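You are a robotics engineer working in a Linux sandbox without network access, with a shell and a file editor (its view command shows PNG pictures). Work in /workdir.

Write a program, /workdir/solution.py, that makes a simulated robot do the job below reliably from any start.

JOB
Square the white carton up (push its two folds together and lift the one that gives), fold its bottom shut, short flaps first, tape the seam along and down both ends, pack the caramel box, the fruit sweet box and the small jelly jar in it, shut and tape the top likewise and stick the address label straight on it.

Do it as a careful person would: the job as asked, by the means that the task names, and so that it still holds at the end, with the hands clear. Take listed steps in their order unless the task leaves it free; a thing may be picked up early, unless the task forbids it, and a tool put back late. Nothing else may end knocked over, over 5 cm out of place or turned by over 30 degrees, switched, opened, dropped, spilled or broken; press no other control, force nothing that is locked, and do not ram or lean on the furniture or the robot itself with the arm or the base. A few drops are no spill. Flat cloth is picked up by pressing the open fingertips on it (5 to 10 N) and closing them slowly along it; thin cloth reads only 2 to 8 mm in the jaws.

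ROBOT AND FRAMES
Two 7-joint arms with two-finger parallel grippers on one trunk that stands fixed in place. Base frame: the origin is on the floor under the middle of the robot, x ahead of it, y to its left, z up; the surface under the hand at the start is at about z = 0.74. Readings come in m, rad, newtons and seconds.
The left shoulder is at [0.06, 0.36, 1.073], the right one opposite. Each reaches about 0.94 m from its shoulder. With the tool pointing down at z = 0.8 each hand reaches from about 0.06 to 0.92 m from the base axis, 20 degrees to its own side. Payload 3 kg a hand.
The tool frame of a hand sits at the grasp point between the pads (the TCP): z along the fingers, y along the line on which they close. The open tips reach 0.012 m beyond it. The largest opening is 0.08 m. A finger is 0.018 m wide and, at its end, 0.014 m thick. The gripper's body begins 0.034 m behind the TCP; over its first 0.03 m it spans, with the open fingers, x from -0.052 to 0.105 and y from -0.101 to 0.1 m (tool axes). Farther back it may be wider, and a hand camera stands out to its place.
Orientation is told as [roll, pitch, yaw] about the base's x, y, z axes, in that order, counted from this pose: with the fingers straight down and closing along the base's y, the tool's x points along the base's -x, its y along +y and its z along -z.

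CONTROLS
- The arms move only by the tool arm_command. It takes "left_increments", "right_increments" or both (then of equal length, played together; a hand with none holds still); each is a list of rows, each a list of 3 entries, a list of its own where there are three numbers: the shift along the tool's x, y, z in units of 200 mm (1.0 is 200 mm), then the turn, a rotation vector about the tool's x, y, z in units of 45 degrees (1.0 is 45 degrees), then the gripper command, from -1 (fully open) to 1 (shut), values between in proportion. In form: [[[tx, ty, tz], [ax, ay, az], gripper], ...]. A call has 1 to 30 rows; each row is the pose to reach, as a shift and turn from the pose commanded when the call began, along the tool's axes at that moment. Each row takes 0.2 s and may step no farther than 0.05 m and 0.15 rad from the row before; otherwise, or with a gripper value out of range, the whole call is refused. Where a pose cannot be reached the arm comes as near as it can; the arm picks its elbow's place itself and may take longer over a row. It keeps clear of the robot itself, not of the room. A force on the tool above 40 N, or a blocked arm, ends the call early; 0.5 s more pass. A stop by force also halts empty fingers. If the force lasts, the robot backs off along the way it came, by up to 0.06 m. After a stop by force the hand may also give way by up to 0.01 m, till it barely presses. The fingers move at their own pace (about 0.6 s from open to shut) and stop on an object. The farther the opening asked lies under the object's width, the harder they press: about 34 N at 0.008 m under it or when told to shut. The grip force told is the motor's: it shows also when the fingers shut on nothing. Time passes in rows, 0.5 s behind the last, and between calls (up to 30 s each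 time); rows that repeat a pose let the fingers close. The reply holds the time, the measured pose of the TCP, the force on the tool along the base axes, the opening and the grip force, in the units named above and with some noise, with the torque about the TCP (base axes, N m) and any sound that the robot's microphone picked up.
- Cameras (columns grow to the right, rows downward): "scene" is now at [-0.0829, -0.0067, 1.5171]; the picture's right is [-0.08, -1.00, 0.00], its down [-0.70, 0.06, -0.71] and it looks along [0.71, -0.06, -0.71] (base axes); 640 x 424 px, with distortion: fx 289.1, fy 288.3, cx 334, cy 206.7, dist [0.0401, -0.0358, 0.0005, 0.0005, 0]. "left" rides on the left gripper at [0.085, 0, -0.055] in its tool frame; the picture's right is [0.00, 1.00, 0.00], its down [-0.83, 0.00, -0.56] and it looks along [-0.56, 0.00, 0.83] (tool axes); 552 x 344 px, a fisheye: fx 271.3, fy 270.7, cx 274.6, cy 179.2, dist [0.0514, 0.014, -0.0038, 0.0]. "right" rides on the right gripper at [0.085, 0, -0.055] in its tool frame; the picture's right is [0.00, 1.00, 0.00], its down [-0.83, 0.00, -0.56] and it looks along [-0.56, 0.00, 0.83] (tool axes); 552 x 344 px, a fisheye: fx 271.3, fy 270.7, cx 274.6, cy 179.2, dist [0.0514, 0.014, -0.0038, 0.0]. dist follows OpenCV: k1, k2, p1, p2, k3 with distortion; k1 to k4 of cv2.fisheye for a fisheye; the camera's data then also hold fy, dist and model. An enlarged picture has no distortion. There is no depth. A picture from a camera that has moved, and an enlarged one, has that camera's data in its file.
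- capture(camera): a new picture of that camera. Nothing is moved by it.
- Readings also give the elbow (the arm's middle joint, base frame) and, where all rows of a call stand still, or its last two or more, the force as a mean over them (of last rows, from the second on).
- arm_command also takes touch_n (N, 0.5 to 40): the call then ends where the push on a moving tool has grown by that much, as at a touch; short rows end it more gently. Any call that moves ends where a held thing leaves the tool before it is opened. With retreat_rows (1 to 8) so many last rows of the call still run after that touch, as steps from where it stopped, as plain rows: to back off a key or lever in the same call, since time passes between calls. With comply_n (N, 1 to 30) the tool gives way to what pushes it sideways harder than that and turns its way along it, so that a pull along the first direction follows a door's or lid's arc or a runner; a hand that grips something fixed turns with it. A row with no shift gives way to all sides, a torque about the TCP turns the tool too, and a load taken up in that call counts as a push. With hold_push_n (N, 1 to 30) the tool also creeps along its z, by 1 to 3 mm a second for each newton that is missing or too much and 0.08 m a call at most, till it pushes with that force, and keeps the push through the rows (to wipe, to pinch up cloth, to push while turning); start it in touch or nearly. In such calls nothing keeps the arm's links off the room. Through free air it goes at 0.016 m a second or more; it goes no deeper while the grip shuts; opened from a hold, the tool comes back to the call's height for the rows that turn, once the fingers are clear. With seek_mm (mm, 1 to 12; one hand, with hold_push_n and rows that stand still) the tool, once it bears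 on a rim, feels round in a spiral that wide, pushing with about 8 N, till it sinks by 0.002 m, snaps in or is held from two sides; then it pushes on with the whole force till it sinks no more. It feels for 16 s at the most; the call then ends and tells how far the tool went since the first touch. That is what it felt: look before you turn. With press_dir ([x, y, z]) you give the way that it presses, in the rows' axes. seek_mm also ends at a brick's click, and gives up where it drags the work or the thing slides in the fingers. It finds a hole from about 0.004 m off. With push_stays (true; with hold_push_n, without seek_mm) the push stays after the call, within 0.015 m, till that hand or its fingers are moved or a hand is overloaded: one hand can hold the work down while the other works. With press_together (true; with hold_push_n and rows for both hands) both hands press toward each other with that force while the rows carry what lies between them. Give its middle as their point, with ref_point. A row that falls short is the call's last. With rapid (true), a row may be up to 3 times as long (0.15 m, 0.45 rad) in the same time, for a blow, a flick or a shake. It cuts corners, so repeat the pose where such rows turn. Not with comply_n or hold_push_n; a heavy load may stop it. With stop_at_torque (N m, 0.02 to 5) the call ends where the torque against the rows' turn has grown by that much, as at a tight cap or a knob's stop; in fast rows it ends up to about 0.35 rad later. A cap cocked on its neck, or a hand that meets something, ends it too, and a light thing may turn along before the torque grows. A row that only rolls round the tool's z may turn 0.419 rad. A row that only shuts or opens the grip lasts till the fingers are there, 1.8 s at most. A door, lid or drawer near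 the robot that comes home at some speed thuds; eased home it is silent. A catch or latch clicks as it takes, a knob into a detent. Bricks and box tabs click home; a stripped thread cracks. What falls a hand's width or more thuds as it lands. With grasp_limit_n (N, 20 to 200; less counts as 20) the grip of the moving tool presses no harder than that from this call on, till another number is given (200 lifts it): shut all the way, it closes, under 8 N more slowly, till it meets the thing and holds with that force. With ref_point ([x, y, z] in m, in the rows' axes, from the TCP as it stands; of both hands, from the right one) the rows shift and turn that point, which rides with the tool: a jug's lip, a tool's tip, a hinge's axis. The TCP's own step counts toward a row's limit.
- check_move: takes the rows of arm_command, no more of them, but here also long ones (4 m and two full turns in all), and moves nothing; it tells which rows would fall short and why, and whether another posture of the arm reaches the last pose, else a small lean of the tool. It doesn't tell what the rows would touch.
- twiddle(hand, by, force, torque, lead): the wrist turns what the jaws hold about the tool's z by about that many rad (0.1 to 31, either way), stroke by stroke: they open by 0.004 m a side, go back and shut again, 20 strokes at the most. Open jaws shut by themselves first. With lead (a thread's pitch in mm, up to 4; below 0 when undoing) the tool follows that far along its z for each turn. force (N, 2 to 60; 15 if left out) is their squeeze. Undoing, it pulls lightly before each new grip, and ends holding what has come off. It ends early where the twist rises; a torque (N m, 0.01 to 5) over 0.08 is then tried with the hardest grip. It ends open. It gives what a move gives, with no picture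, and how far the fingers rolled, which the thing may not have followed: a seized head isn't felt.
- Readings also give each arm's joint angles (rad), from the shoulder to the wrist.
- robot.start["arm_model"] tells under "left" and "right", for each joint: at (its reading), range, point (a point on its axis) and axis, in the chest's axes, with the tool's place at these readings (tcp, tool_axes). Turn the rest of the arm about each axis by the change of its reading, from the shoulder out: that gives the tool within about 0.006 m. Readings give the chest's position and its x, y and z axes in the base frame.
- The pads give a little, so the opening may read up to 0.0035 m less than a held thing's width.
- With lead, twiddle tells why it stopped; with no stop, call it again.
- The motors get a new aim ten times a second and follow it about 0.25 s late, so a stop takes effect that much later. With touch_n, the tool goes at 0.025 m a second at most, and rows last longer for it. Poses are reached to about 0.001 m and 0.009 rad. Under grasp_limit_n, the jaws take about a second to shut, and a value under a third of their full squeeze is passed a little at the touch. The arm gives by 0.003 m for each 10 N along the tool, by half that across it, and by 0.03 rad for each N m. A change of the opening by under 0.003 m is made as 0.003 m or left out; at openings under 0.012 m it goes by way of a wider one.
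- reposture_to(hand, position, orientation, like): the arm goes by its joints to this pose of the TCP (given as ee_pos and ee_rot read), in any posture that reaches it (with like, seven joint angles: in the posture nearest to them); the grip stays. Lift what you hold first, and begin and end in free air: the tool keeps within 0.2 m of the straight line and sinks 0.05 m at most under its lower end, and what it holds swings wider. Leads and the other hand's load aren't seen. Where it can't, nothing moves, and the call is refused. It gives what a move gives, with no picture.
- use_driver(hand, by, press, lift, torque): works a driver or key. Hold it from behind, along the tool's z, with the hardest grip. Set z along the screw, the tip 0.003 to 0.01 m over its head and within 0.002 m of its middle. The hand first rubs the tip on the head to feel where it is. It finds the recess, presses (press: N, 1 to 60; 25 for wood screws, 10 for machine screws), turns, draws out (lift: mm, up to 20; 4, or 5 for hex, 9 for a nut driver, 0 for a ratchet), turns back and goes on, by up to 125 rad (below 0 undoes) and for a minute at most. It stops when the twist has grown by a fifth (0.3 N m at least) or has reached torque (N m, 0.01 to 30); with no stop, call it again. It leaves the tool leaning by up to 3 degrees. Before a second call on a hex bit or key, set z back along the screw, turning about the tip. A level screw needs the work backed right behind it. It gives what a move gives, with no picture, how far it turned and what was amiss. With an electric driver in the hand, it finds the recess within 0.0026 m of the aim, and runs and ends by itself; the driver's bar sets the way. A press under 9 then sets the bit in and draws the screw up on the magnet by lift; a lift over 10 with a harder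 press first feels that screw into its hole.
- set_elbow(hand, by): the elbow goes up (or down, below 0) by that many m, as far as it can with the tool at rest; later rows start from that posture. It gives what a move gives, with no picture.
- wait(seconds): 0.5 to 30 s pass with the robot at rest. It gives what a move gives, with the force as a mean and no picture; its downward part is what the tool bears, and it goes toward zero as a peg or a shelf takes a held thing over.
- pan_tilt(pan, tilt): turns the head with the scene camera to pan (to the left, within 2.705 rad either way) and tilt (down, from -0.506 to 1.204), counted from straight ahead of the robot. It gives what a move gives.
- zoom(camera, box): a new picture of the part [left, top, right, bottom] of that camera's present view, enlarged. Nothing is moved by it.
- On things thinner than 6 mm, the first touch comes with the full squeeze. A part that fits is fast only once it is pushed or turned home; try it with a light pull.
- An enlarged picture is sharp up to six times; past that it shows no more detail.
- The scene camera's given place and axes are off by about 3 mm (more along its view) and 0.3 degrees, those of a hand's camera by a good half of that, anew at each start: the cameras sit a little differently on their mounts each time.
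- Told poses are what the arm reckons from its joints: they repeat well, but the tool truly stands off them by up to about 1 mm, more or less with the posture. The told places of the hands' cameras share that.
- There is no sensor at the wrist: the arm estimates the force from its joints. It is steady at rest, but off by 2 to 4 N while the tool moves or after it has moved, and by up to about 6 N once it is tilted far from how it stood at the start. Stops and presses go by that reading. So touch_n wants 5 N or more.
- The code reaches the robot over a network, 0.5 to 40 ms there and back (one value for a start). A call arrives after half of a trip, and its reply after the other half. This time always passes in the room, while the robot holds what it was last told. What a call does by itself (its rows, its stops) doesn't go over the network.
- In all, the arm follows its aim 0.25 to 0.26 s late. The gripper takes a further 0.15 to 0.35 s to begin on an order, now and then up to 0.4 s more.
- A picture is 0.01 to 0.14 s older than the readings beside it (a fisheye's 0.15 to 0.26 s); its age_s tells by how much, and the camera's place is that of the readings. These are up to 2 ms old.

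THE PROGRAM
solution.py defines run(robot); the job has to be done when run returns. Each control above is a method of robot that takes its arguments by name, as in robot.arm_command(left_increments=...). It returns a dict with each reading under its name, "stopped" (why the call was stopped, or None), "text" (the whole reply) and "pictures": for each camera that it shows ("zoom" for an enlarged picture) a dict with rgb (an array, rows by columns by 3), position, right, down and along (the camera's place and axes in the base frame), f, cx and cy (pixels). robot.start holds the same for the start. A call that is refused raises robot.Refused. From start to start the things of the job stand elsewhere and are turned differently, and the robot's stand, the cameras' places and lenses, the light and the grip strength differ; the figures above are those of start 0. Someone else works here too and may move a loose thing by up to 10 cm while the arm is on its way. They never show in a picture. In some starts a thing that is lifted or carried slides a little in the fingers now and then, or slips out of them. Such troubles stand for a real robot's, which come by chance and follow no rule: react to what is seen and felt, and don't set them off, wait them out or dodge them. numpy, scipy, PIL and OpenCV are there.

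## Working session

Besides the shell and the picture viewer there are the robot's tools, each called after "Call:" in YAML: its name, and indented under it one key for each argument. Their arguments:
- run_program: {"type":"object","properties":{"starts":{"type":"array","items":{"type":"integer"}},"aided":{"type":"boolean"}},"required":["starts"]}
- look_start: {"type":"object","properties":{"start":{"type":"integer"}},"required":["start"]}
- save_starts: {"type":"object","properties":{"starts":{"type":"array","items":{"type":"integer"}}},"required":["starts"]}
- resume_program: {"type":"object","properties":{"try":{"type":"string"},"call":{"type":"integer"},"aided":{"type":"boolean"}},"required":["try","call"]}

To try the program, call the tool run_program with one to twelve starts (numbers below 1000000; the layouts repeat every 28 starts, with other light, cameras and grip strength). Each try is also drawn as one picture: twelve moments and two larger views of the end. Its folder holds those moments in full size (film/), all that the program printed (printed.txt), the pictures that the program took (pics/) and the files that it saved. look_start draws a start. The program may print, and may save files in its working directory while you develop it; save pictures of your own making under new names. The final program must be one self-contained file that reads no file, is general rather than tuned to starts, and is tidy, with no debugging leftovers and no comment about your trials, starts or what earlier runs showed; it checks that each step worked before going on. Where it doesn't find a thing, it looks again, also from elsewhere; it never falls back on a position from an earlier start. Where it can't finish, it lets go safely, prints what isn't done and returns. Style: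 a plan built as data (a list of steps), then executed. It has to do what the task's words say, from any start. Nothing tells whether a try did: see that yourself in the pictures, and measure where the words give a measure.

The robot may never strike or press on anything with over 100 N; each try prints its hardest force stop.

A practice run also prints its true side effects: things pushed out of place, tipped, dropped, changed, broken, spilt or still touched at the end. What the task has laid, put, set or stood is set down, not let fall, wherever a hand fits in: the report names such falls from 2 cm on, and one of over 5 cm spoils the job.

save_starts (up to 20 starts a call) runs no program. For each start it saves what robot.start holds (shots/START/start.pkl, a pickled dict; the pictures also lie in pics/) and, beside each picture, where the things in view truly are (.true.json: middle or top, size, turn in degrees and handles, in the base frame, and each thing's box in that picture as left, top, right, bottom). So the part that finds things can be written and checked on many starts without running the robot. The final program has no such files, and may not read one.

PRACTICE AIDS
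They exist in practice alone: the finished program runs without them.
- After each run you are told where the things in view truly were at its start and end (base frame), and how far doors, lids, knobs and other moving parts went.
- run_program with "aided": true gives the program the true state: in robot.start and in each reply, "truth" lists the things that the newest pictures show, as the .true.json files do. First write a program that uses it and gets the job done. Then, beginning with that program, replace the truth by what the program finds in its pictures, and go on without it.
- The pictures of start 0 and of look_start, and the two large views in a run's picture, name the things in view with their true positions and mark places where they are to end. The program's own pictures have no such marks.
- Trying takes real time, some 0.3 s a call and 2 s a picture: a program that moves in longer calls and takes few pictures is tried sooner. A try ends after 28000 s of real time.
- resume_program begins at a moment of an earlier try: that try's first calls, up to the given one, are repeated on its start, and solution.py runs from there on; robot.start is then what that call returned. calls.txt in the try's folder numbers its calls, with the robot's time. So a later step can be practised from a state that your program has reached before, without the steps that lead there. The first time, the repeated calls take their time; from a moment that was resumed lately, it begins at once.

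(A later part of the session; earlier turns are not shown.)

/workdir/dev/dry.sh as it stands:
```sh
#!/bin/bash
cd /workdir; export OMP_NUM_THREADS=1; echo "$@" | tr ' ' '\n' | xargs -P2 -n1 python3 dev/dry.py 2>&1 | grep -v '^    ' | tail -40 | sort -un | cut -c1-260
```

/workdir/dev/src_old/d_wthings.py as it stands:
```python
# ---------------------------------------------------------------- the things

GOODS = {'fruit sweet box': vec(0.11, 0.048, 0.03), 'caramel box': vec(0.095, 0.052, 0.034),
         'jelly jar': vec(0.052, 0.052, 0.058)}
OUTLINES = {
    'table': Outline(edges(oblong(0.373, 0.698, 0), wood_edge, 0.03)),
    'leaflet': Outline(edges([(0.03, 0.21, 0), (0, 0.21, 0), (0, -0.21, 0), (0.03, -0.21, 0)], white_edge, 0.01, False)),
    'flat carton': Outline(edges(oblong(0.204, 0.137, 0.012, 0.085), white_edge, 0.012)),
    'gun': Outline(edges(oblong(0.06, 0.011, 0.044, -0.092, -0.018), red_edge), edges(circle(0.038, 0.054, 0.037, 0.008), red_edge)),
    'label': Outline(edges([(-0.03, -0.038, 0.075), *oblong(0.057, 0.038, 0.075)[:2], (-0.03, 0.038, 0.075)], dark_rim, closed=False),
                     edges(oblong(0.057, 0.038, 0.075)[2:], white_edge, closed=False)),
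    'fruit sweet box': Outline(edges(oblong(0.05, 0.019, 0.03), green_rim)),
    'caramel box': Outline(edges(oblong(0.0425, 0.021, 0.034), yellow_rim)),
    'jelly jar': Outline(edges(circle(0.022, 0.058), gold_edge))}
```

```bash
cd /workdir && cat src/d_wthings.py dev/dbg.py; cat /tmp/g.py
```

```text
# ---------------------------------------------------------------- the things
# The carton's axes are u (along its long walls, to the right), w (level, away from the robot) and up.

LONG, WIDE, HIGH, FLAP, CARD = 0.12, 0.085, 0.053, 0.086, 0.0035    # half lengths of the walls; flap; thickness
FOLDS = (-0.122, 0.292)     # where the flat carton ends along u
FLAT = 2    # the angle of its short walls as it comes
CARAMEL, FRUIT, JAR = 'caramel box', 'fruit sweet box', 'jelly jar'
GOODS = {CARAMEL: vec(0.095, 0.052, 0.034), FRUIT: vec(0.11, 0.048, 0.03), JAR: vec(0.052, 0.052, 0.058)}


def block(x, y, z):
    """The box that spans these three ranges."""
    return Box(np.mean([x, y, z], 1), np.eye(3), np.ptp([x, y, z], axis=1) / 2)


def goods_blocks(name):
    length, width, height = GOODS[name]
    return [block((-length / 2, length / 2), (-width / 2, width / 2), (0, height))]


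# Each thing that lies on the table: the outlines that it may show, how much of one has to be seen,
# the turns and the grid to search with, the blocks that it fills, and the paint that tells it from others.
Thing = namedtuple('Thing', 'outlines sure yaws cell blocks paint', defaults=[None])
GUN_REEL = edges(circle(0.038, 0.054, 0.037, 0.008), red_edge)
FLAT_OUTLINE = Outline(edges([(0.2875, -0.139, 0.0135), (0.2875, 0.139, 0.0135), (0.05, 0.139, 0.012), (-0.119, 0.139, 0.0035),
                              (-0.119, -0.139, 0.0035), (0.05, -0.139, 0.012)], white_edge, 0.012))
THINGS = {
    'table': Thing(
        [Outline(edges(oblong(0.373, 0.698, 0), wood_edge, 0.03))], 0.3, range(-25, 26), 0.008,
        [block((-0.378, 0.4), (-0.7, 0.7), (-0.7, 0)), block((0.19, 0.4), (-0.7, 0.7), (0, 0.34)),
         block((0.4, 1), (-2, 2), (-0.7, 2)), block((-2, 1), (-2, -0.98), (-0.7, 2))]),
    'leaflet': Thing(
        [Outline(edges([(0.03, 0.21, 0), (0, 0.21, 0), (0, -0.21, 0), (0.03, -0.21, 0)], white_edge, 0.01, False))],
        0.45, range(-44, 45, 2), 0.005, [block((0.033 * i, 0.2), (-0.21, 0.21), (0, 0.067 * (i + 1))) for i in range(4)]),
    'flat carton': Thing([FLAT_OUTLINE], 0.45, range(-140, -39, 2), 0.006, [block(FOLDS, (-0.139, 0.139), (0, 0.014))]),
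    'tape gun': Thing(
        [Outline(edges(oblong(0.06, 0.011, 0.044, -0.092, -0.018), red_edge), GUN_REEL)], 0.45, range(-180, 180, 3), 0.003,
        [block((-0.154, -0.017), (-0.031, -0.005), (0, 0.048)), block((-0.017, 0.091), (-0.05, 0.063), (0, 0.058)),
         block((0.091, 0.154), (-0.063, -0.01), (0, 0.058))]),
    'label': Thing(
        [Outline(edges([(-0.03, -0.038, 0.075), *oblong(0.057, 0.038, 0.075)[:2], (-0.03, 0.038, 0.075)], dark_rim, closed=False),
                 edges(oblong(0.057, 0.038, 0.075)[2:], white_edge, closed=False))],
        0.55, range(-76, 77, 4), 0.003,
        [block((-0.034, 0.086), (-0.061, 0.061), (0, 0.076)), block((-0.057, 0), (-0.038, 0.038), (0.07, 0.076))]),
    FRUIT: Thing(
        [Outline(edges(oblong(0.05, 0.019, 0.03), green_rim)), Outline(edges(oblong(0.055, 0.024, 0.03), green_glare))],
        0.5, range(0, 180, 5), 0.003, goods_blocks(FRUIT), green),
    CARAMEL: Thing(
        [Outline(edges(oblong(0.0425, 0.021, 0.034), yellow_rim)), Outline(edges(oblong(0.0475, 0.026, 0.034), yellow_glare))],
        0.5, range(0, 180, 5), 0.003, goods_blocks(CARAMEL), ochre),
    JAR: Thing([Outline(edges(circle(0.022, 0.058), kind)) for kind in (gold_edge, white_edge)], 0.7, [0], 0.003, goods_blocks(JAR), ochre)}
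OVERTURNED_GUN = Thing(
    [Outline(edges(oblong(0.052, 0.011, 0.036, -0.1, 0.018), red_edge, 0.016),
             edges(circle(0.038, 0.053, 0.037, -0.006)[14:23], red_edge, 0.005, False),
             edges([(-0.045, -0.022, 0.05), (0.062, -0.023, 0.058), (0.143, 0.052, 0.06), (-0.046, 0.041, 0.045)], grey_edge))],
    0.4, range(-180, 180, 3), 0.003, [Box(box.c * (1, -1, 1), box.R, box.half) for box in THINGS['tape gun'].blocks])
FALLEN = {'tape gun': [OVERTURNED_GUN]}    # how else a thing may lie once it has slipped out of a hand


def placed(blocks, pose):
    return [Box(pose.at(*box.c), pose.R @ box.R, box.half) for box in blocks]


def match(view, thing, outline, area, skip):
    """How well the outline suits at the best place that shows the thing's paint, that place, and the share of it found there."""
    for _ in range(3):
        place, score = spot(view, outline, area, thing.yaws, thing.cell, skip)
        place, share = fit([view], lambda *at: outline.moved(laid(*at)), place, vec(0.01, 0.01, 5))
        box = placed(thing.blocks, laid(*place))[0]
        sides = np.vstack([edges(oblong(*(box.half[:2] - 0.002), z * box.half[2]), None, 0.004)[0] for z in steps(-0.8, 0.8, 0.4)])
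        if not thing.paint or thing.paint(view.colours(box.c + sides @ box.R.T)).mean() > 0.04:
            return score, place, share
        skip = [*skip, box]
    return 0, place, 0


def prism(corner, a, b, c):
    """The six sides of a slanted block."""
    return [(corner + shift * k, p, q) for shift, p, q in ((a, b, c), (b, a, c), (c, a, b)) for k in (0, 1)]


def lying_tube(x, y, yaw, angle):
    """The opened carton on its front wall, with the short walls at this angle to it."""
    pose = laid(x, y, yaw)
    u, w, _ = pose.R.T
    half = LONG + CARD / sin(max(angle, 60))
    return Panels(prism(pose.at(-half, -HIGH - FLAP + 0.001, 0), 2 * half * u, 2 * (HIGH + FLAP - 0.001) * w,
                        2 * WIDE * (u * cos(angle) + Z * sin(angle)) + 2 * CARD * Z))


class Carton:
    """The carton as it stands: its place, its height when shut, how far its upper flaps are folded, and how far it is out of square."""

    def __init__(self, place, height, short=0.0, long=0.0, skew=0.0):
        self.place, self.height, self.short, self.long, self.skew = vec(*place), height, short, long, skew
        self.pose = laid(*place) + Z * height
        self.at = self.pose.at
        self.u, self.w, _ = self.pose.R.T

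    def changed(self, **changes):
        return Carton(**dict(place=self.place, height=self.height, short=self.short, long=self.long, skew=self.skew) | changes)

    def panels(self, x, y, yaw, skew=0.0, *bends):
        """Its outline at another place, out of square by so much, and with each flap bent a little further."""
        top = laid(x, y, yaw) + Z * self.height
        u, w = top.R[:, 0], turn(Z, skew) @ top.R[:, 1]
        a, b = u * (LONG + CARD), w * (WIDE + CARD)
        panels = prism(top.p - a - b - Z * CARD / 2, 2 * a, 2 * b, Z * (CARD - self.height))
        hinges = [(s * u, LONG, w * WIDE, 1.5, self.short) for s in (-1, 1)] + [(s * w, WIDE, u * LONG, 0.5, self.long) for s in (-1, 1)]
        for (out, reach, half, layers, angle), bend in zip(hinges, bends or [0] * 4):
            along = Z * cos(angle + bend) - out * sin(angle + bend)
            outside = out * cos(angle + bend) + Z * sin(angle + bend)
            panels.append((top.p + out * reach + (out / 2 + outside / 2 - Z * layers) * CARD - half, 2 * half, along * FLAP))
        return Panels(panels)

    def blocks(self):
        """Its walls and flaps, and its middle once the short flaps are down."""
        panels = self.panels(*self.place).panels
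        return [Box(corner + (a + b) / 2, axes(np.cross(a, b), a), (norm(a) / 2, norm(b) / 2, 0))
                for corner, a, b in (panels if self.short else np.delete(panels, 4, 0))]


# ---- dev helpers
import time as _time, os as _os, pickle as _pk, base64 as _b64, traceback as _tb, zlib as _zl
np.set_printoptions(suppress=True, linewidth=250, precision=4)
_TRIES = 4
def truth(rep): return {t['name']: t for t in rep.get('truth', [])}
def ang(T):
    return ' '.join('%s=%.0f' % (''.join(w[0] for w in t['name'].split()[2:4]), t['now']) for t in sorted(T.values(), key=lambda t: t['name'].split()[::-1]) if 'now' in t and 'flap' in t['name'] and abs(t['now']) > 1.5 and abs(t['now'] - 90.3) > 0.6)
def ctrue(T):
    th = 90.0
    for n, f in (('left wall', 0), ('right wall', 0), ('back wall', 1)):
        if 'white carton ' + n in T: th = T['white carton ' + n]['now']; th = 180 - th if f else th
    e = vec(cos(th), 0, sin(th)); nr = vec(sin(th), 0, -cos(th))
    mid = {'front': -e * 0.085 - Z * 0.00175, 'back': e * 0.085 + Z * 0.00175, 'right': X * 0.12 + nr * 0.00175, 'left': -X * 0.12 - nr * 0.00175}
    M, P = [], []
    for n, t in T.items():
        wd = n.split()
        if n == 'white carton': M.append(mid['front']); P.append(t['centre'])
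        elif wd[-1] == 'wall':
            M.append(mid[wd[2]]); P.append(t['centre'])
            M.append({'right': X * 0.12 - e * 0.085, 'back': X * 0.12 + e * 0.085, 'left': -X * 0.12 + e * 0.085}[wd[2]]); P.append(t['pivot'])
        elif wd[-1] == 'flap':
            M.append(mid[wd[2]] + Y * (0.0495 if wd[2] in ('left', 'right') else 0.053) * (1 if wd[3] == 'top' else -1)); P.append(t['pivot'])
    if len(M) < 4: return None
    M, P = np.array(M), np.array(P)
    R = Rotation.align_vectors(P - P.mean(0), M - M.mean(0))[0].as_matrix()
    return P.mean(0) - R @ M.mean(0), R, th
_NAMES = {'tape gun': 'red tape gun', 'label': 'address label', 'jelly jar': 'small jelly jar'}
def true_place(T, n):
    if n in ('flat carton', 'tube'):
        c = ctrue(T)
        return None if c is None else vec(*(c[0] - c[1] @ vec(cos(c[2]), 0, sin(c[2])) * 0.085)[:2], heading(c[1][:, 0]))
    if n == 'sight':
        c = ctrue(T); return None if c is None else vec(*c[0][:2], heading(c[1][:, 0]))
    t = T.get(_NAMES.get(n, n))
    return None if t is None or n == 'leaflet' else vec(*t['centre'][:2], t['yaw'] + (90 if n == 'label' else 0))
def perr(x, t, n=''):
    return '' if t is None else 'ERR %.0f,%.0f/%.1f' % (*(1000 * (x[:2] - t[:2])), 0 if 'jar' in n else wrap(x[2] - t[2], 180))
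class Spy:
    def __init__(s, r, n=0): s.r = r; s.start = r.start; s.Refused = r.Refused; s.T = truth(r.start); s.now = dict(s.T); s.n = n; s.pics = []; s.last = r.start; s.tag = ''; s.inhand = {}; s.rest = {}; s.job = namedtuple('J', 'held')({})
    def watch(s):
        for n in ('caramel box', 'fruit sweet box', 'small jelly jar', 'red tape gun', 'address label', 'white carton', 'label feeder'):
            t = s.now.get(n)
            if t is None: continue
            hand = [h for h, (m, _) in s.job.held.items() if _NAMES.get(m, m) == n]
            if hand:
                R = Rotation.from_euler('xyz', s.last[hand[0] + '_ee_rot']).as_matrix() @ DOWN
                loc = 1000 * (np.array(t['centre']) - s.last[hand[0] + '_ee_pos']) @ R
                if n in s.inhand and norm(loc - s.inhand[n]) > (6 if 'tape the' in s.tag else 3): print('  !SLIP #%d' % s.n, n, s.inhand[n].round(), loc.round(), t['yaw'], t.get('tilt')); s.inhand[n] = loc
                s.inhand.setdefault(n, loc); s.rest.pop(n, None)
            else:
                s.inhand.pop(n, None)
                busy = (n == 'white carton' and 'carton' in s.tag) or ('label' in n and 'label' in s.tag)
                if n in s.rest and norm(s.rest[n] - t['centre']) > 0.02 and not busy and abs(t['centre'][2] - s.rest[n][2] - 0.1) > 0.03: print('  !MOVED #%d' % s.n, n, s.rest[n], t['centre'], t['yaw'], t.get('tilt'))
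                s.rest[n] = np.array(t['centre'])
    def closest(s):
        q = [np.array(s.last[h + '_joint angles']) for h in HANDS]
        (a, ra), (b, rb) = (body(h, x[None], finger_balls(s.last[h + '_grip_width'])) for h, x in zip(HANDS, q))
        d = norm(a[0][:, None] - b[0][None]) - ra[:, None] - rb
        return [(*map(int, np.unravel_index(k, d.shape)), round(1000 * d.flat[k])) for k in np.argsort(d, None)[:3]], q[0].round(3).tolist(), q[1].round(3).tolist()
    def __getattr__(s, n):
        def f(**kw):
            try: rep = getattr(s.r, n)(**kw)
            except s.r.Refused as e: print('  REFUSED', n, str(e)[:200]); raise
            s.n += 1
            if truth(rep): s.now = truth(rep)
            if truth(rep) and 'left_ee_pos' in rep: s.last = rep
            if truth(rep): s.watch()
            s.T.update(s.now)
            if 'time' in rep and 'left_joint angles' in rep: s.last = rep
            if n in ('capture', 'zoom'):
                p = dict(list(rep['pictures'].values())[0]); p['rgb'] = cv2.imencode('.jpg', np.asarray(p['rgb'])[..., ::-1], [1, 97, 7, 0x111111])[1]
                s.pics.append(dict(pic=p, cam=kw['camera'], n=s.n, tag=s.tag, T=dict(s.T), q=[s.last[h + '_joint angles'] for h in HANDS], op=[s.last[h + '_grip_width'] for h in HANDS], rep={k: v for k, v in s.last.items() if 'ee_' in k}))
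            if rep.get('stopped') and 'as much as was asked' not in rep['stopped']: print('  STOP #%d' % s.n, rep['stopped'][:160])
            if n == 'arm_command':
                note = ' '.join(l for l in rep['text'].split('\n') if l and not any(l.startswith(k) for k in ('time', 'left_', 'right_', 'chest', 'head pan')))
                if any(k in note for k in ('short', 'reach', 'limit', 'clear', 'blocked', 'left the', 'slid', 'slip')) and not rep.get('stopped'): print('  NOTE #%d' % s.n, note[:170], s.closest())
                s.note = note
            if 'heard: ' in rep['text']: print('  SOUND #%d' % s.n, rep['text'].split('heard: ')[1].split('\n')[0])
            if n == 'reposture_to':
                d = np.abs(np.array(rep[kw['hand'] + '_joint angles']) - kw['like']).max()
                if d > 0.25: print('  reposture off by %.2f' % d)
            return rep
        return f
def _freeze(o):
    if isinstance(o, (Box, Pose, Carton)): return ('@', type(o).__name__, _freeze({k: v for k, v in o.__dict__.items() if k != 'at'}))
    if isinstance(o, Layout): return ('@L', list(o))
    if isinstance(o, dict): return {k: _freeze(v) for k, v in o.items()}
    if isinstance(o, (list, tuple)): return type(o)(_freeze(v) for v in o)
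    return o
def _thaw(o):
    if isinstance(o, tuple) and len(o) == 2 and isinstance(o[0], str) and o[0] == '@L': return Layout(*o[1])
    if isinstance(o, tuple) and len(o) == 3 and isinstance(o[0], str) and o[0] == '@':
        x = object.__new__(globals()[o[1]]); x.__dict__.update(_thaw(o[2]))
        if o[1] == 'Carton': x = Carton(x.place, BOTTOM_UP if x.pose.p[2] > 0.9 else UPRIGHT, x.short, x.long)
        return x
    if isinstance(o, dict): return {k: _thaw(v) for k, v in o.items()}
    if isinstance(o, (list, tuple)): return type(o)(_thaw(v) for v in o)
    return o
def _log(job, tag, *a):
    rig = job.rig; spy = rig.robot; T = spy.now
    if tag == 'find': print('  find %s %s %.2f %.2f' % (a[0], np.round(a[1], 3), a[2], a[3]), perr(a[1], true_place(spy.T, a[0]), a[0])); return
    if tag == 'bench': return
    c = ctrue(T); C = job.carton.pose.R if job.carton else np.eye(3)
    out = [' #%d' % spy.n, tag, *[np.round(x, 4) if isinstance(x, (float, np.ndarray)) else x for x in a]]
    if tag in ('sight', 'tube', 'confirm'): out = out[:2] + [a[0][:2].round(3), a[0][2:].round(1), '%.2f' % a[1], perr(a[0], true_place(T, tag.replace('confirm', 'sight')))]
    else: out += ['F', (rig.force('left') @ C).round(0), (rig.force('right') @ C).round(0)]
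    if c is not None: out += [ang(T), 'th=%.1f c=%s yaw=%.1f tilt=%.1f' % (c[2], c[0].round(3), heading(c[1][:, 0]), np.degrees(np.arccos(min(1, np.abs(c[1][2]).max()))))]
    print(' '.join(' '.join(map(str, out)).split()))
Job.log = _log
Rig.force = lambda s, h: np.array(s.reading[h + '_ft_force'])
def _gunlog(job):
    rig = job.rig; g = rig.pose('right') @ GUN_GRIP.inverse(); T = rig.robot.now
    out = 'rol %s w=%.1f' % ((1000 * (job.carton.pose.inverse().at(*g.at(*GUN_ROLLER)))).round(0), 1000 * rig.width('right'))
    out += ' G=%.0f' % rig.reading['right_grasp_force']
    out += ' M=%.2f' % (rig.reading['right_torque'] @ job.carton.w)
    if 'red tape gun' in T: out += ' off %s' % (1000 * (g.inverse().at(*T['red tape gun']['centre']) - Z * 0.029)).round(0)
    return out
Job.gunlog = _gunlog
def _labellog(job):
    t = job.rig.robot.now.get('address label')
    return '' if t is None else '%s yaw %.0f tilt %s' % ((1000 * job.rig.pose('right').inverse().at(*t['centre'])).round(0), wrap(t['yaw'] - heading(job.rig.pose('right').R[:, 0]), 180), t.get('tilt'))
Job.labellog = _labellog
Job.goodslog = lambda job: [(n[0], *(1000 * laid(*job.carton.place).inverse().at(*t['centre'])).round().astype(int).tolist(), t.get('tilt')) for n, t in job.rig.robot.now.items() if 'box' in n or 'jar' in n]
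Job.stucklog = lambda job: [((1000 * job.carton.pose.inverse().at(*t['centre'])).round(), round(wrap(t['yaw'] - job.carton.place[2], 90), 1), t.get('tilt')) for n, t in job.rig.robot.now.items() if n == 'address label']
def _layoutlog(job):
    l = job.layout; lying = job.places['flat carton']
    return ' '.join(map(str, [(l.clear - lying).round(2) if l.aside else '', (l.flat - lying).round(2), l.bench.round(2), (l.berth - l.home)[:2].round(2), (l.parking - l.berth).round(2) if l.aside else '']))
Job.layoutlog = _layoutlog
_play = Rig.play
def _play2(rig, paths, aimed=None, **o):
    if not (aimed and o): return _play(rig, paths, aimed, **o)
    P = paths['right']; job = rig.robot.job
    for i in range(0, len(P), 30):
        r = _play(rig, {'right': P[i:i + 30]}, aimed, **o); aimed = P[i:i + 30][-1]
        job.log('rolled', (1000 * job.carton.pose.inverse().at(*(aimed @ GUN_GRIP.inverse()).at(*GUN_ROLLER))).round()[::2], '%.1f' % (Rotation.from_matrix(rig.pose('right').R @ aimed.R.T).as_rotvec(degrees=True) @ job.carton.w), job.gunlog())
        if r: return r
    return False
Rig.play = _play2
def run(robot):
    global print
    import builtins
    logf = open('log.txt', 'w')
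    def print(*a):
        line = ' '.join(map(str, a)); logf.write(line + '\n'); logf.flush()
        if _LOUD or line.split()[0] in ('FAILED', 'END', 'GAVE', 'ERROR'): builtins.print(line[:900 if _LOUD or 'ERROR' in line else 130])
    state = _thaw(_pk.loads(_zl.decompress(_b64.b64decode(_STATE)))) if _STATE else None
    spy = Spy(robot, state['n'] if state else 0); job = spy.job = Job(spy); i = 0
    if state:
        job.__dict__.update(state['job']); job.rig.__dict__.update(state['rig']); names = [p[0] for p in PLAN]; i = names.index(state['next']) if state['next'] in names else state['i']
    t0 = _time.time(); failures = [0] * len(PLAN)
    if state and job.bench is None and job.carton: job.bench = job.layout.bench
    try:
        while i < min(len(PLAN), _LAST + 1):
            job.tries = max(failures[i:]); step = PLAN[i]; spy.tag = step.what
            print('== %d %s #%d t=%.0f real %.0f' % (i, step.what, spy.n, job.rig.reading['time'], _time.time() - t0))
            try: step.action(job, *step.arguments)
            except (Failed, robot.Refused) as e:
                print('FAILED %d #%d' % (i, spy.n), e, [f.name for f in _tb.extract_tb(e.__traceback__)][2:5])
                failures[i] += 1
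                job.back_off()
                if failures[i] >= _TRIES: print('GAVE UP'); job.give_up(); break
                i -= step.back; continue
            i += 1
            st = dict(n=spy.n, t=spy.last['time'], i=i, next=PLAN[i][0] if i < len(PLAN) else None, job={k: v for k, v in job.__dict__.items() if k not in ('rig', 'failures', 'looks')}, rig={k: job.rig.__dict__[k] for k in ('room', 'load', 'opening')})
            with suppress(Exception):
                if not _os.path.exists('state%d.pkl' % i): _pk.dump(_freeze(st), open('state%d.pkl' % i, 'wb'))
        if 'extra' in globals(): extra(job)
        print('END #%d real %.0f' % (spy.n, _time.time() - t0))
    except Exception: print('ERROR', _tb.format_exc()[-350:])
    _pk.dump(spy.pics, open('pics.pkl', 'wb'))
exec(open('/workdir/dev/st.py').read())
G=[]
for p in pickle.load(open('/tmp/gun.pkl','rb')):
    d = dict(p['pic']); d['rgb'] = cv2.imdecode(d['rgb'], 1)[..., ::-1]; v=p['view'] = View(d, *robot_balls(*p['q'], p['op']))
    c=np.array(p['t']['centre']); x,y=v.pixels(c); h,w,_=v.rgb.shape
    if (c-v.eye)@v.R[2]>0 and 40<x<w-40 and 40<y<h-40 and c[2]<0.8: G.append(p)
```

```bash
cd /workdir && cat src/e_paths.py
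```

```text
# ---------------------------------------------------------------- paths of the hands

TIP, TIP_HALF, TIP_THICK = 0.012, 0.0088, 0.014
GUN_GRIP = Pose((-0.041, -0.018, 0.029), axes(vec(sin(25), 0, -cos(25)), X), 0.045)
GUN_ROLLER, GUN_HUB = vec(0.141, -0.05, 0.029), vec(0.037, 0.008, 0.054)
GUN_BALLS = [*((0.037 + 0.026 * cos(a), 0.008 + 0.026 * sin(a), 0.029, 0.034) for a in range(0, 360, 72)),
             (0.125, -0.04, 0.029, 0.03), (-0.138, -0.018, 0.029, 0.02), (-0.1, -0.018, 0.029, 0.02)]
ROLLER, TAIL = 0.0125, 0.055    # the roller's radius; how far the tape runs down each end
GUN_TILTS = (110, 60)    # how far the gun points down at the right wall, and to cut
ROLLER_PUSH = (8, 6.5, 5.6)    # how hard the roller presses, in N: less the farther it is to the side of the jaws
PUSH_GIVE, TWIST_GIVE = 0.0004, 2.5    # how far arm and grip yield: m for each N, degrees for each N m
PAD = 0.025    # the length over which the pads bear on the gun's handle
LABEL_ASIDE = 0.042    # how far from the seam the label's middle lies


def leaning(toward, deg, camera):
    """Tool axes with the fingers down and the wrist leaning toward a level direction."""
    return axes(-Z * cos(deg) - toward * sin(deg), camera)


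def tip_at(point, R, way, opening=0.0):
    """The hand whose fingertips, pressing this way, just touch the point."""
    return Pose(point - R @ vec(np.sign(R[:, 0] @ way) * TIP_HALF, 0, TIP), R, opening)


def drag_paths(pose, goal, point, opening=0.06):
    """The open fingertips come down on this point of a thing and take it to the goal."""
    touches = [tip_at(vec(*point), leaning(out, lean, -out), -Z, opening)
               for lean in (0, 25, 45) for a in range(0, 360, 45) for out in [turn(Z, a) @ X]]
    return [[pose @ t + Z * 0.16, pose @ t + Z * 0.003, goal @ t + Z * 0.003, goal @ t + Z * 0.16] for t in touches]


def backstop(flat, angle):
    """The left hand at the left fold of the lying carton, leaning away once that is well open."""
    u = flat.R[:, 0]
    return tip_at(flat.at(FOLDS[0] - 0.026, 0, 0), leaning(-u, 8 if angle < 45 else 25, -u), -Z)


def lifted_fold(flat, angle):
    """The right hand at the right fold, with the short wall raised so far."""
    u = flat.R[:, 0]
    return tip_at(flat.at(LONG + 2 * WIDE * cos(angle), 0, CARD + 2 * WIDE * sin(angle)), leaning(u, 25, -u), -u)


def opening_paths(flat, angle=FLAT):
    before, aside = lifted_fold(flat, angle) + flat.R[:, 0] * 0.012, backstop(flat, 90) - flat.R[:, 0] * 0.2 + Z * 0.15
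    return {'left': [[backstop(flat, angle) + Z * 0.1, *(backstop(flat, a) + Z * 0.006 for a in [angle] + [90] * 9), aside]],
            'right': [[before + Z * 0.1, before + Z * 0.006, *(lifted_fold(flat, a) for a in steps(angle + 6, 134, 8)),
                       lifted_fold(flat, 134) - flat.R[:, 0] * 0.03]]}


def on_tube(flat, angle, toward):
    """The open hand on the upper wall of the lying carton."""
    out = turn(Z, toward) @ flat.R[:, 0]
    return tip_at(flat.at(0.095 + 2 * WIDE * cos(angle), 0, 2 * CARD + 2 * WIDE * sin(angle)), leaning(out, 10, out), -Z, 0.06)


def stand_up_path(flat, angle, goal, hand, slant):
    """Pinches the upper flap of the lying carton and stands the carton at the goal with that flap up."""
    u, w, _ = flat.R.T
    middle = flat.at(WIDE * cos(angle), 0, CARD + WIDE * sin(angle))
    pinch = Pose(flat.at(2 * WIDE * cos(angle), 0.02 - HIGH - FLAP, 1.5 * CARD + 2 * WIDE * sin(angle)),
                 turn(Z, SIDE[hand] * slant) @ axes(w, SIDE[hand] * u), 0.04)
    shift, swing = vec(*goal[:2], TABLE + HIGH + FLAP) - middle, wrap(goal[2] - heading(u))
    carry = [pinch.jaws(0).turned(turn(Z, swing * k) @ turn(u, -90 * k), middle) + shift * k + Z * (0.085 - 0.05 * k ** 4)
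             for k in steps(0, 1, 0.04)]
    return [pinch - w * 0.06, pinch, *carry, carry[-1] - Z * 0.03]


def stand_up_paths(flat, angle, goal, hand):
    return [stand_up_path(flat, angle, goal, hand, slant) for slant in (0, 15, -15)]


def push_paths(carton, goal, out):
    """The open fingertips push on the wall that faces this way, in the carton's axes, till the carton stands at the goal."""
    point = out * vec(LONG + CARD, WIDE + CARD, 0) + Z * max(0.075, carton.height - 0.09)
    styles = [(45, 1, 0), (70, -1, 0), (40, 1, 35), (40, 1, -35)]
    if carton.long == 90 and carton.height < point[2] + 0.04:
        styles[:2] = (0, 1, 0), (0, -1, 0)
    touches = [tip_at(point, turn(out, roll) @ leaning(out, lean, camera * out), -out, 0.08) for lean, camera, roll in styles]
    start, end, off = laid(*carton.place), laid(*goal), out * 0.04 + Z * 0.02
    return [[start @ (touch + off), start @ touch, end @ touch, end @ (touch + off)] for touch in touches]


def on_flap(hinge, out, angle, reach, R, corners):
    """The open hand with these corners of its fingertips on the outside of a flap that is folded so far."""
    along, normal = Z * cos(angle) - out * sin(angle), out * cos(angle) + Z * sin(angle)
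    corners = np.array(corners) @ R.T
    return Pose(hinge + along * (reach - corners.mean(0) @ along) + normal * (CARD / 2 - (corners @ normal).min()), R, 0.08)


def short_flap_path(carton, hand, camera, swing):
    out = SIDE[hand] * carton.u
    R = turn(carton.u, swing) @ leaning(out, 10, camera * carton.w)
    inward = -np.sign(R[:, 1] @ out)
    hinge = carton.at(SIDE[hand] * (LONG + CARD / 2), 0.05 * sin(swing) - camera * 0.026, -1.5 * CARD)
    arc = [on_flap(hinge, out, a, np.interp(a, [90, 130, 160], [0.05, 0.042, 0.034]), R,
                   [(0, inward * y, TIP) for y in (0.04, 0.04 + TIP_THICK)]) for a in steps(0, 155, 5)]
    return [arc[0] + out * 0.025] + arc


def short_flap_paths(carton):
    """Both hands have their cameras on the same side, or they would push the carton out of square."""
    return {hand: [short_flap_path(carton, hand, *style) for style in ((1, 0), (-1, 0), (1, 7))] for hand in HANDS} | {'alike': True}


def long_flap_path(carton, hand, lean, camera):
    out = -SIDE[hand] * carton.w
    R = leaning(out, lean, camera * out)
    arc = [on_flap(carton.at(0, 0, -CARD / 2) + out * (WIDE + CARD / 2), out, a, 0.047, R, [(x, 0, TIP) for x in (-TIP_HALF, TIP_HALF)])
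           for a in steps(0, 92, 5)]
    return [arc[0] + out * 0.025] + arc


def long_flap_paths(carton):
    return {hand: [long_flap_path(carton, hand, *style) for style in ((0, 1), (15, 1), (30, 1), (45, -1))] for hand in HANDS}


def straddle_path(carton):
    """The open left hand comes down on both long flaps."""
    hold = tip_at(carton.at(-0.08, 0, 0), leaning(-carton.u, 20, -carton.u), -Z, 0.08)
    return [hold + Z * 0.08, hold]


def steady_paths(carton):
    """The left hand comes down on the far edge of the top, beside the gun's way."""
    holds = [tip_at(carton.at(along, 0.068, 0), leaning(out, lean, camera * out), -Z, 0.045)
             for along, toward, lean, camera in ((-0.08, 0, 15, 1), (-0.08, 0, 35, 1), (-0.08, 0, 60, -1), (-0.08, 30, 60, -1),
                                                 (-0.08, 30, 45, 1), (0.04, 0, 15, 1), (0.04, 30, 65, -1))
             for out in [turn(Z, toward) @ carton.w]]
    return [[hold + Z * 0.025, hold] for hold in holds]


def tape_legs(carton, grip, last=18, extra=0.0):
    """The gun hand's way: to the right wall, up it, on to the top, along the seam, down the left wall to the cut, and off.

    At the left wall the gun has the last tilt: the smaller that is, the weaker the grip may be.
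    On the walls the hand presses deeper and deeper, by the extra depth in all, since the jaws yield as it goes.
    """
    def gun(along, height, tilt, facing=None):
        roller = carton.at(along, 0, height)
        R = turn(Z, carton.skew * (height < 0)) @ axes(-carton.w, carton.u * cos(tilt) - Z * sin(tilt))
        hand = Pose(roller - R @ GUN_ROLLER, R) @ grip.jaws(0)
        if facing is None:
            return hand
        way = -carton.u * cos(facing) - Z * sin(facing)
        lever = np.cross(roller - hand.p, way) @ carton.w
        force = np.interp(abs(lever), (0.07, 0.11, 0.16), ROLLER_PUSH)
        return hand.turned(turn(carton.w, TWIST_GIVE * lever * force), hand.p) + way * PUSH_GIVE * force

    wall, top, middle, (first, cut) = LONG + CARD + ROLLER, ROLLER, min(35, last + 14), GUN_TILTS
    return [[gun(wall + 0.05, 0.02, first), gun(wall + 0.03, -TAIL, first), gun(wall + 0.006, -TAIL, first)],
            [gun(wall, -TAIL, first, 0), gun(wall - extra / 3, -TAIL, first, 0), gun(wall - extra, -0.006, first, 0),
             gun(wall + 0.004, -0.002, first), gun(wall - 0.003, top + 0.002, first), gun(LONG - 0.007, top + 0.002, first)],
            [gun(LONG - 0.007, top, first, 90), gun(0.04, top, first, 90), gun(0.04, top + 0.001, first)],
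            [*(gun(0.04 - 0.13 * k, top, first + (middle - first) * k, 90) for k in steps(0, 1, 0.034)), gun(-LONG - 0.006, top, middle, 90),
             gun(-LONG - 0.008, top + 0.003, middle), gun(-wall - 0.008, 0.009, last), gun(-wall - 0.008, -0.007, last)],
            [gun(-wall, -0.007, last, 180), gun(extra / 3 - wall, -TAIL, last, 180), *(gun(-wall, -TAIL, tilt, 180) for tilt in steps(last, cut, 2))],
            [gun(-wall - 0.035, -TAIL, cut)]]


# Ways to grip the end of the gun's handle: the side on which the hand's camera is, and how far the hand leans.
HOISTS = [(1, 20), (-1, 0), (-1, -20), (-1, 20), (1, 45)]


def hoist_paths(gun, side):
    """Lifts the gun, which lies upright (1) or overturned (-1), by the end of its handle till it hangs."""
    grips = [gun @ Pose((-0.138, -0.018 * side, 0.026 + 0.003 * side), leaning(-X, lean, camera * X), 0.05) for camera, lean in HOISTS]
    nearer = X * np.clip(grips[0].p[0] - 0.72, 0, 0.15)
    return [[above(grip) + Z * 0.05, grip, grip.jaws(0) + Z * 0.33 - nearer] for grip in grips]


def landing_paths(goal, camera):
    """Swings the nose of the hanging gun forward, and lays the gun down nose first; a hand that leans more reaches farther."""
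    def path(lean):
        arc = [goal @ Pose((0.15 - 0.288 * cos(a), -0.018, 0.029 + 0.288 * sin(a)), leaning(-X, 20 + (lean - 20) * a / 78, camera * X))
               for a in steps(78, 0, 6)]
        return [goal @ Pose((-0.14, -0.018, 0.42), leaning(-X, lean - 40, camera * X)), arc[0] + Z * 0.03, *arc]

    return [path(lean) for lean in (20, 40, 60)]


def flip_keys(carton, out):
    """The middle of the grip on the short wall that faces this way, and gap, rise, slant and roll through a flip."""
    wall = carton.pose.p - Z * (CARD / 2 + HIGH + 0.014) + out * (LONG + CARD)
    up, down = TABLE + 0.18 - wall[2], TABLE + CARD / 2 + HIGH + 0.014 - wall[2]
    return wall, ([(0.025, 0, 18, 0)] + [(0, up * k, 18 * (1 - k), 0) for k in steps(0, 1, 0.125)]
                  + [(0, up, 0, roll) for roll in steps(5, 180, 5)]
                  + [(0, up + (down - up) * k, 25 * k, 180) for k in sin(steps(6, 90, 6))] + [(0.03, down, 25, 180)])


def driver_path(carton, sense):
    """The open left hand, which turns the carton over."""
    wall, keys = flip_keys(carton, -carton.u)
    level = Pose(wall - carton.u * TIP, axes(carton.u, -Z), 0.08)
    return [level.turned(turn(carton.u, sense * roll), wall).turned(turn(carton.w, slant), wall + Z * TIP_HALF)
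            - carton.u * gap + Z * rise for gap, rise, slant, roll in keys]


def pivot_path(carton, swing):
    """The shut right hand, on one corner of whose fingers the carton turns."""
    u = carton.u
    wall, keys = flip_keys(carton, u)
    R = turn(u, swing) @ turn(Z, -8) @ leaning(u, 43, u)
    pivot = tip_at(wall + Z * 0.009, R, -u) + R[:, 1] * np.sign(R[:, 1] @ u) * TIP_THICK
    return [pivot + u * gap + Z * rise for gap, rise, _, _ in keys]


def flip_paths(carton):
    return {'left': [driver_path(carton, sense) for sense in (1, -1)], 'right': [pivot_path(carton, swing) for swing in (0, 20, -20, 35)]}


def goods_grip(name, pitch=0, roll=0, offset=0.0, play=0.02):
    _, width, height = GOODS[name]
    return Pose((offset, 0, height - (0.005 if name == JAR else 0.002)), turn(X, roll) @ turn(Y, pitch) @ DOWN, width + play)


# Where each of the goods goes on the carton's floor, how far it is tilted on the way so that the hand fits in, and its grip.
Berth = namedtuple('Berth', 'place tilt detour grip')
BERTHS = {CARAMEL: Berth((0.028, 0.035, 90), -11, 0, goods_grip(CARAMEL, offset=-0.008)),
          FRUIT: Berth((-0.032, -0.019, -90), 20, -0.008, goods_grip(FRUIT, offset=0.01)),
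          JAR: Berth((0.02, -0.05, -90), -9, 0.008, goods_grip(JAR, pitch=-24))}


def packing_path(carton, name, grip):
    place, tilt, detour, _ = BERTHS[name]
    rest = laid(*carton.place) @ Pose((*place[:2], 2 * CARD), turn(Z, place[2]))
    goal = (rest @ grip.jaws(0)).turned(turn(carton.w, tilt), rest.p + carton.u * np.sign(tilt) * GOODS[name][1] / 2)
    entry, aside = goal + carton.u * detour, -0.012 * rest.R[:, 0]
    return [entry + aside + Z * 0.24, entry + aside + Z * 0.17, entry + Z * 0.15, entry + Z * 0.008, goal + Z * 0.007, goal]


# Ways to pinch the label: the side on which the hand's camera is, and how far the hand is turned in the plane of its pads.
PINCHES = [(side, swivel) for swivel in (0, 30, -30, 50) for side in (1, -1)]


def pinching(slope, style):
    """Tool axes with which the label runs down from the pads at this slope."""
    return axes(vec(cos(slope), 0, -sin(slope)), style[0] * Y) @ turn(Y, style[1])


def pinch_path(label, style):
    """The open fingers go round the free end of the label and lift it; shut, they draw it off the feeder."""
    pinch = label @ Pose((-0.048, 0, 0.077), pinching(35, style), 0.03)
    return [pinch + label.R @ vec(x, 0, z) for x, z in ((-0.06, 0.11), (-0.04, 0.01), (0, 0), (0.004, 0.016), (-0.06, 0.11))]


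def label_path(goal, style):
    """Lays the label, far end first, so that its middle comes to lie at the goal."""
    def down(angle):
        return vec(cos(angle), 0, -sin(angle))

    lay = [goal @ Pose(0.055 * X - 0.038 * (down(far) + down(middle)) - 0.029 * down(near), pinching(near, style))
           for far, middle, near in ((53, 48, 35), (25, 48, 45), (0, 40, 52), (0, 20, 58), (0, 4, 62))]
    return [lay[0] + Z * 0.05, *lay, lay[-1] - goal.R @ (0.05 * down(62) + 0.025 * X)]


def label_paths(carton, style):
    return [label_path(carton.pose @ Pose((0, LABEL_ASIDE, 0), turn(Z, yaw)), style) for yaw in (0, 180)]
```

```bash
cd /workdir && cat src/c_rig.py; (dev/dry.sh 96 101 > /tmp/dry1.txt 2>&1 &)
```

```text
# ---------------------------------------------------------------- moving the robot

Way = namedtuple('Way', 'cost index track poses opening')
Pair = namedtuple('Pair', 'cost left right')


def other(hand):
    return HANDS[hand == 'left']


def crowding(gaps):
    """How awkward it is for the arms to work with these gaps between them."""
    return np.interp(gaps.min(), (0.002, 0.014, 0.04), (3, 1, 0), left=np.inf)


def rest(hand):
    return Pose((0.3, -SIDE[hand] * 0.52, 1.15), DOWN)


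class Rig:
    """The robot, with what is known of the room round it."""

    def __init__(self, robot):
        self.robot = robot
        self.reading = robot.wait(seconds=0.5)
        self.opening = {h: self.width(h) for h in HANDS}
        self.load = {h: [] for h in HANDS}
        self.views = {}
        self.room = {'table': [Box((1.0, 0, TABLE), np.eye(3), (0.62, 1.5, 0.1))],
                     'stand': [Box((-0.15, 0, 1.0), np.eye(3), (0.15, 0.13, 0.62)),
                               Box((0, 0, TABLE - 0.1), np.eye(3), (0.18, 0.6, 0.1))]}
        self.random = np.random.default_rng(0)
        self.seeds = np.clip(self.random.normal(Q_EASY, 1.0, (70, 7)), Q_LOW, Q_HIGH)

    def imagine(self, without=(), load=(), **things):
        """The robot in a room that lacks some things and has others, with this load in its right hand."""
        rig = copy(self)
        rig.room = {name: boxes for name, boxes in self.room.items() if name not in without} | things
        rig.load = {'left': [], 'right': list(load)}
        return rig

    def joints(self, hand):
        return np.array(self.reading[hand + '_joint angles'])

    def pose(self, hand):
        R = Rotation.from_euler('xyz', self.reading[hand + '_ee_rot']).as_matrix() @ DOWN
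        return Pose(self.reading[hand + '_ee_pos'], R, self.opening[hand])

    def width(self, hand):
        return self.reading[hand + '_grip_width']

    def play(self, paths, aimed=None, **options):
        """Runs the rows of one hand or both; tells whether they were stopped early.

        A hand that bears on something keeps its push, unless the pose at which it was last aimed is given.
        """
        count = max(map(len, paths.values()))
        for first in range(0, count, 30):
            rows, ends = {}, {}
            for hand, path in paths.items():
                now = aimed or self.pose(hand)
                part = [path[min(i, len(path) - 1)] for i in range(first, min(count, first + 30))]
                rows[hand + '_increments'] = [
                    [(now.R.T @ (to.p - now.p) / 0.2).tolist(),
                     (Rotation.from_matrix(now.R.T @ to.R).as_rotvec(degrees=True) / 45).tolist(),
                     float(np.clip(1 - to.opening / 0.04, -1, 1))] for to in part]
                self.opening[hand], ends[hand] = part[-1].opening, part[-1].p
            aimed = aimed and part[-1]
            self.reading = self.robot.arm_command(**rows, **options)
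            if self.reading['stopped']:
                return True
            if 'out of reach' in self.reading['text'] and (aimed or max(norm(self.pose(hand).p - ends[hand]) for hand in ends) > 0.012):
                raise Failed('an arm cannot follow its path')
        return False

    def move(self, hand, *poses, step=0.02, **options):
        return self.play({hand: between([self.pose(hand), *poses], step)}, **options)

    def move_both(self, goals, step=0.02, **options):
        return self.play({h: between([self.pose(h), goals[h]], step) for h in goals}, **options)

    def progress(self, hand, path):
        """To which pose of the path the hand has got."""
        return np.argmin([norm(pose.p - self.pose(hand).p) for pose in path])

    def retrace(self, paths, count):
        """Takes the hands back along their paths, by so many poses at most."""
        self.play({hand: between([self.pose(hand), *path[self.progress(hand, path[1:])::-1][:count - 1]]) for hand, path in paths.items()})

    def jaws(self, hand, opening, **options):
        if opening != self.opening[hand]:
            self.play({hand: [self.pose(hand).jaws(opening)]}, **options)

    def fitted(self, hand, path, way):
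        """The path, shifted along this way so that it begins level with the hand."""
        return [pose + way * ((self.pose(hand).p - path[0].p) @ way) for pose in path]

    def press(self, hand, path, way, force, **options):
        """Follows the path from where the hand is while pushing this way with this force."""
        for first in range(0, len(path) - 1, 29):
            self.play({hand: self.fitted(hand, path[first:first + 30], way)},
                      hold_push_n=force, press_dir=(way @ self.pose(hand).R).tolist(), **options)

    def balls(self, hand, Q, opening=None):
        fingers = finger_balls(self.opening[hand] if opening is None else opening)
        return body(hand, Q, fingers + self.load[hand])

    def gaps(self, points, ignore=()):
        """How far each point is from the nearest thing in the room."""
        return distance([box for name in self.room if name not in ignore for box in self.room[name]], points)

    def hand_gap(self, hand, poses, ignore=()):
        """The least gap between the hand with its load and the room at these poses."""
        balls = np.vstack([HAND_BALLS, finger_balls(poses[0].opening) + self.load[hand]])
        return (self.gaps(np.array([pose.all(balls) for pose in poses]), ignore) - balls[:, 3]).min()

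    def margins(self, hand, Q, ignore=(), opening=None):
        """For each row of joint angles, the gaps of each part of this arm to the room, and of the arm to its foot and to the other arm."""
        middles, radii = self.balls(hand, Q, opening)
        gaps = [self.gaps(middles[:, FOOT:], ignore) - radii[FOOT:],
                apart(middles[:, WRIST:], radii[WRIST:], middles[:, :FOOT + 1], radii[:FOOT + 1]) - 0.02]
        if 'arm' not in ignore:
            gaps.append(apart(middles, radii, *self.balls(other(hand), self.joints(other(hand))[None])) - 0.01)
        return np.column_stack(gaps)

    def clearance(self, hand, Q, ignore=(), opening=None):
        return self.margins(hand, Q, ignore, opening).min(1)

    def ways(self, hand, paths, ignore=(), dislike=0.0):
        """Postures in which the arm can follow one of the paths, best first; later paths are disliked by so much each."""
        found = []
        for index, path in enumerate(paths):
            if dislike and found and found[0].cost < dislike * index + 0.1:
                break
            poses = path[:1] + between(path, 0.04, 0.15)
            if self.hand_gap(hand, poses, ignore) < 0:
                continue
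            tight = np.interp(self.hand_gap(hand, poses, [*ignore, 'table']), (0, 0.01, 0.02), (3, 0.6, 0))
            Q = stances(hand, path[0], np.vstack([self.joints(hand), self.seeds]))
            if not len(Q):
                continue
            tracks, miss = follow(hand, poses, Q)
            for track in tracks[miss < 1e-3]:
                middles, radii = body(hand, track[:4] if 'pushed' in ignore else track)
                arm = self.gaps(middles[:, FOOT:FLANGE]) - radii[FOOT:FLANGE]
                links = arm[:, :WRIST - FOOT].min()
                if links > 0.012 and arm.min() > 0 and self.clearance(hand, track, ignore, path[0].opening).min() > 0:
                    moves = norm(np.diff(track, axis=0))
                    cost = (0.1 * norm(track - Q_EASY).mean() + 0.05 * (moves.sum() + norm(track[0] - self.joints(hand)))
                            + np.maximum(0, moves - 0.4).sum() + 3 * max(0, 0.3 - slack(track).min())
                            + 10 * max(0, 0.07 - links, 0.03 - arm.min()) + tight + dislike * index
                            + 0.4 * (norm(Q[miss > 1e-3] - track[0]) < 0.3).any())
                    found.append(Way(cost, index, track, poses, path[0].opening))
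            found.sort(key=lambda way: way.cost)
        return found

    def pairs(self, paths, ignore=()):
        """Ways for the left and the right arm that keep clear of each other, best first."""
        sides = []
        for hand in HANDS:
            ways = self.ways(hand, paths[hand], ['arm', *ignore])
            ways = [way for index in range(len(paths[hand])) for way in [w for w in ways if w.index == index][:16:2]]
            sides.append([(way, *self.balls(hand, way.track[np.linspace(0, len(way.track) - 1, 20).astype(int)], way.opening))
                          for way in ways])
        found = [Pair(left.cost + right.cost + crowding(apart(*a, *b)), left, right) for (left, *a), (right, *b) in product(*sides)
                 if left.index == right.index or 'alike' not in paths]
        return sorted((pair for pair in found if pair.cost < np.inf), key=lambda pair: pair.cost)

    def route(self, hand, goal):
        """Joint angles by way of which the arm gets to the goal through free air."""
        start = self.joints(hand)
        ends = self.margins(hand, np.array([start, goal]))
        ends = np.minimum(ends, ends.min(1, keepdims=True).clip(0)) - 0.002

        def free(a, b):
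            Q = np.linspace(a, b, int(np.abs(b - a).max() / 0.04) + 2)
            need = np.minimum(ends[0] + 0.04 * norm(Q - start)[:, None], ends[1] + 0.04 * norm(Q - goal)[:, None])
            return (self.margins(hand, Q) > np.minimum(0.03, need)).all()

        if free(start, goal):
            return [goal]
        trees = [[[start]], [[goal]]]
        for i in range(600):
            via = start + np.clip(self.random.uniform(-0.4, 1.4), 0, 1) * (goal - start)
            via = solve(hand, tool_pose(hand, via) + self.random.normal(0.12 * Z, 0.05), via[None])[0][0]
            via = np.clip(self.random.normal(via, min(0.8, i / 250)), Q_LOW + 0.05, Q_HIGH - 0.05)
            if self.clearance(hand, via[None])[0] < 0.03:
                continue
            joined = []
            for tree in trees:
                nearest = sorted(tree[1:], key=lambda branch: norm(branch[-1] - via))[:2]
                branch = next((b for b in tree[:1] + nearest if free(b[-1], via)), None)
                if branch:
                    tree.append(branch + [via])
                    joined.append(branch)
            if len(joined) == 2:
                return joined[0][1:] + [via] + joined[1][::-1]
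        return None

    def swing(self, hand, goal, stride=0.7):
        start = self.joints(hand)
        for q in np.linspace(start, goal, int(np.abs(goal - start)[:6].max() / stride) + 2)[1:]:
            to = tool_pose(hand, q)
            try:
                self.reading = self.robot.reposture_to(
                    hand=hand, position=to.p.tolist(), like=q.tolist(),
                    orientation=Rotation.from_matrix(to.R @ DOWN).as_euler('xyz').tolist())
            except self.robot.Refused:
                if stride < 0.3:
                    raise
                self.swing(hand, q, 0.2)
            if self.reading['stopped']:
                raise Failed('the %s arm was stopped on its way' % hand)

    def travel(self, hand, way):
        """Takes the arm to the beginning of a way; tells whether it got there, in a posture from which it can go on."""
        route = self.route(hand, way.track[0])
        try:
            for q in route or []:
                self.swing(hand, q)
        except self.robot.Refused:
            return False
        return bool(route) and follow(hand, way.poses, self.joints(hand)[None])[1][0] < 0.002

    def approach(self, hand, paths, ignore=(), dislike=0.0):
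        """Takes the hand to the beginning of the path that suits the arm best, and tells which one that is."""
        for way in self.ways(hand, paths, ignore, dislike)[:12:2]:
            if self.travel(hand, way):
                self.jaws(hand, way.opening)
                return way.index
        raise Unreachable('the %s arm finds no way there' % hand)

    def approach_either(self, paths, ignore=(), dislike=0.0):
        """As approach, with the empty hand that suits best; gives that hand and its path."""
        rated = [(way.cost, hand) for hand in HANDS if not self.load[hand] for way in self.ways(hand, paths, ['arm', *ignore], dislike)[:1]]
        if not rated:
            raise Unreachable('neither arm finds a way there')
        hand = min(rated)[1]
        self.park(other(hand))
        return hand, self.approach(hand, paths, ignore, dislike)

    def approach_both(self, paths, ignore=()):
        """Takes each hand to the beginning of one of its paths, and gives these paths."""
        for pair in self.pairs(paths, ignore)[:20:5]:
            ways = pair._asdict()
            order = sorted(HANDS, key=lambda h: -self.clearance(h, ways[h].track[:1], ignore)[0])
            if self.clearance(order[0], ways[order[0]].track[:1], ignore)[0] < 0:
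                self.park(order[1])
            if all(self.travel(hand, ways[hand]) for hand in order):
                chosen = {hand: paths[hand][ways[hand].index] for hand in HANDS}
                self.move_both({hand: chosen[hand][0] for hand in HANDS})
                return chosen
        raise Unreachable('the arms find no way there together')

    def park(self, *hands):
        for hand in hands:
            goal = rest(hand).jaws(self.opening[hand])
            if norm(self.pose(hand).p - goal.p) > 0.02:
                self.approach(hand, [[goal], [goal + Z * 0.1 + Y * SIDE[hand] * 0.1]], dislike=2)

    def view(self, camera, around=None):
        """A new picture; an enlarged one if points are given that it should show."""
        (a, a_size), (b, b_size) = (self.balls(hand, self.joints(hand)[None]) for hand in HANDS)
        parts = np.vstack([a[0], b[0]]), np.hstack([a_size, b_size])
        if around is None:
            self.views[camera] = View(self.robot.capture(camera=camera)['pictures'][camera], *parts)
            return self.views[camera]
        height, width, _ = self.views[camera].rgb.shape
        x, y = self.views[camera].pixels(np.array(around))
        box = np.clip([x.min(), y.min(), x.max(), y.max()], 0, [width, height] * 2).astype(int)
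        return View(self.robot.zoom(camera=camera, box=box.tolist())['pictures']['zoom'], *parts)
```

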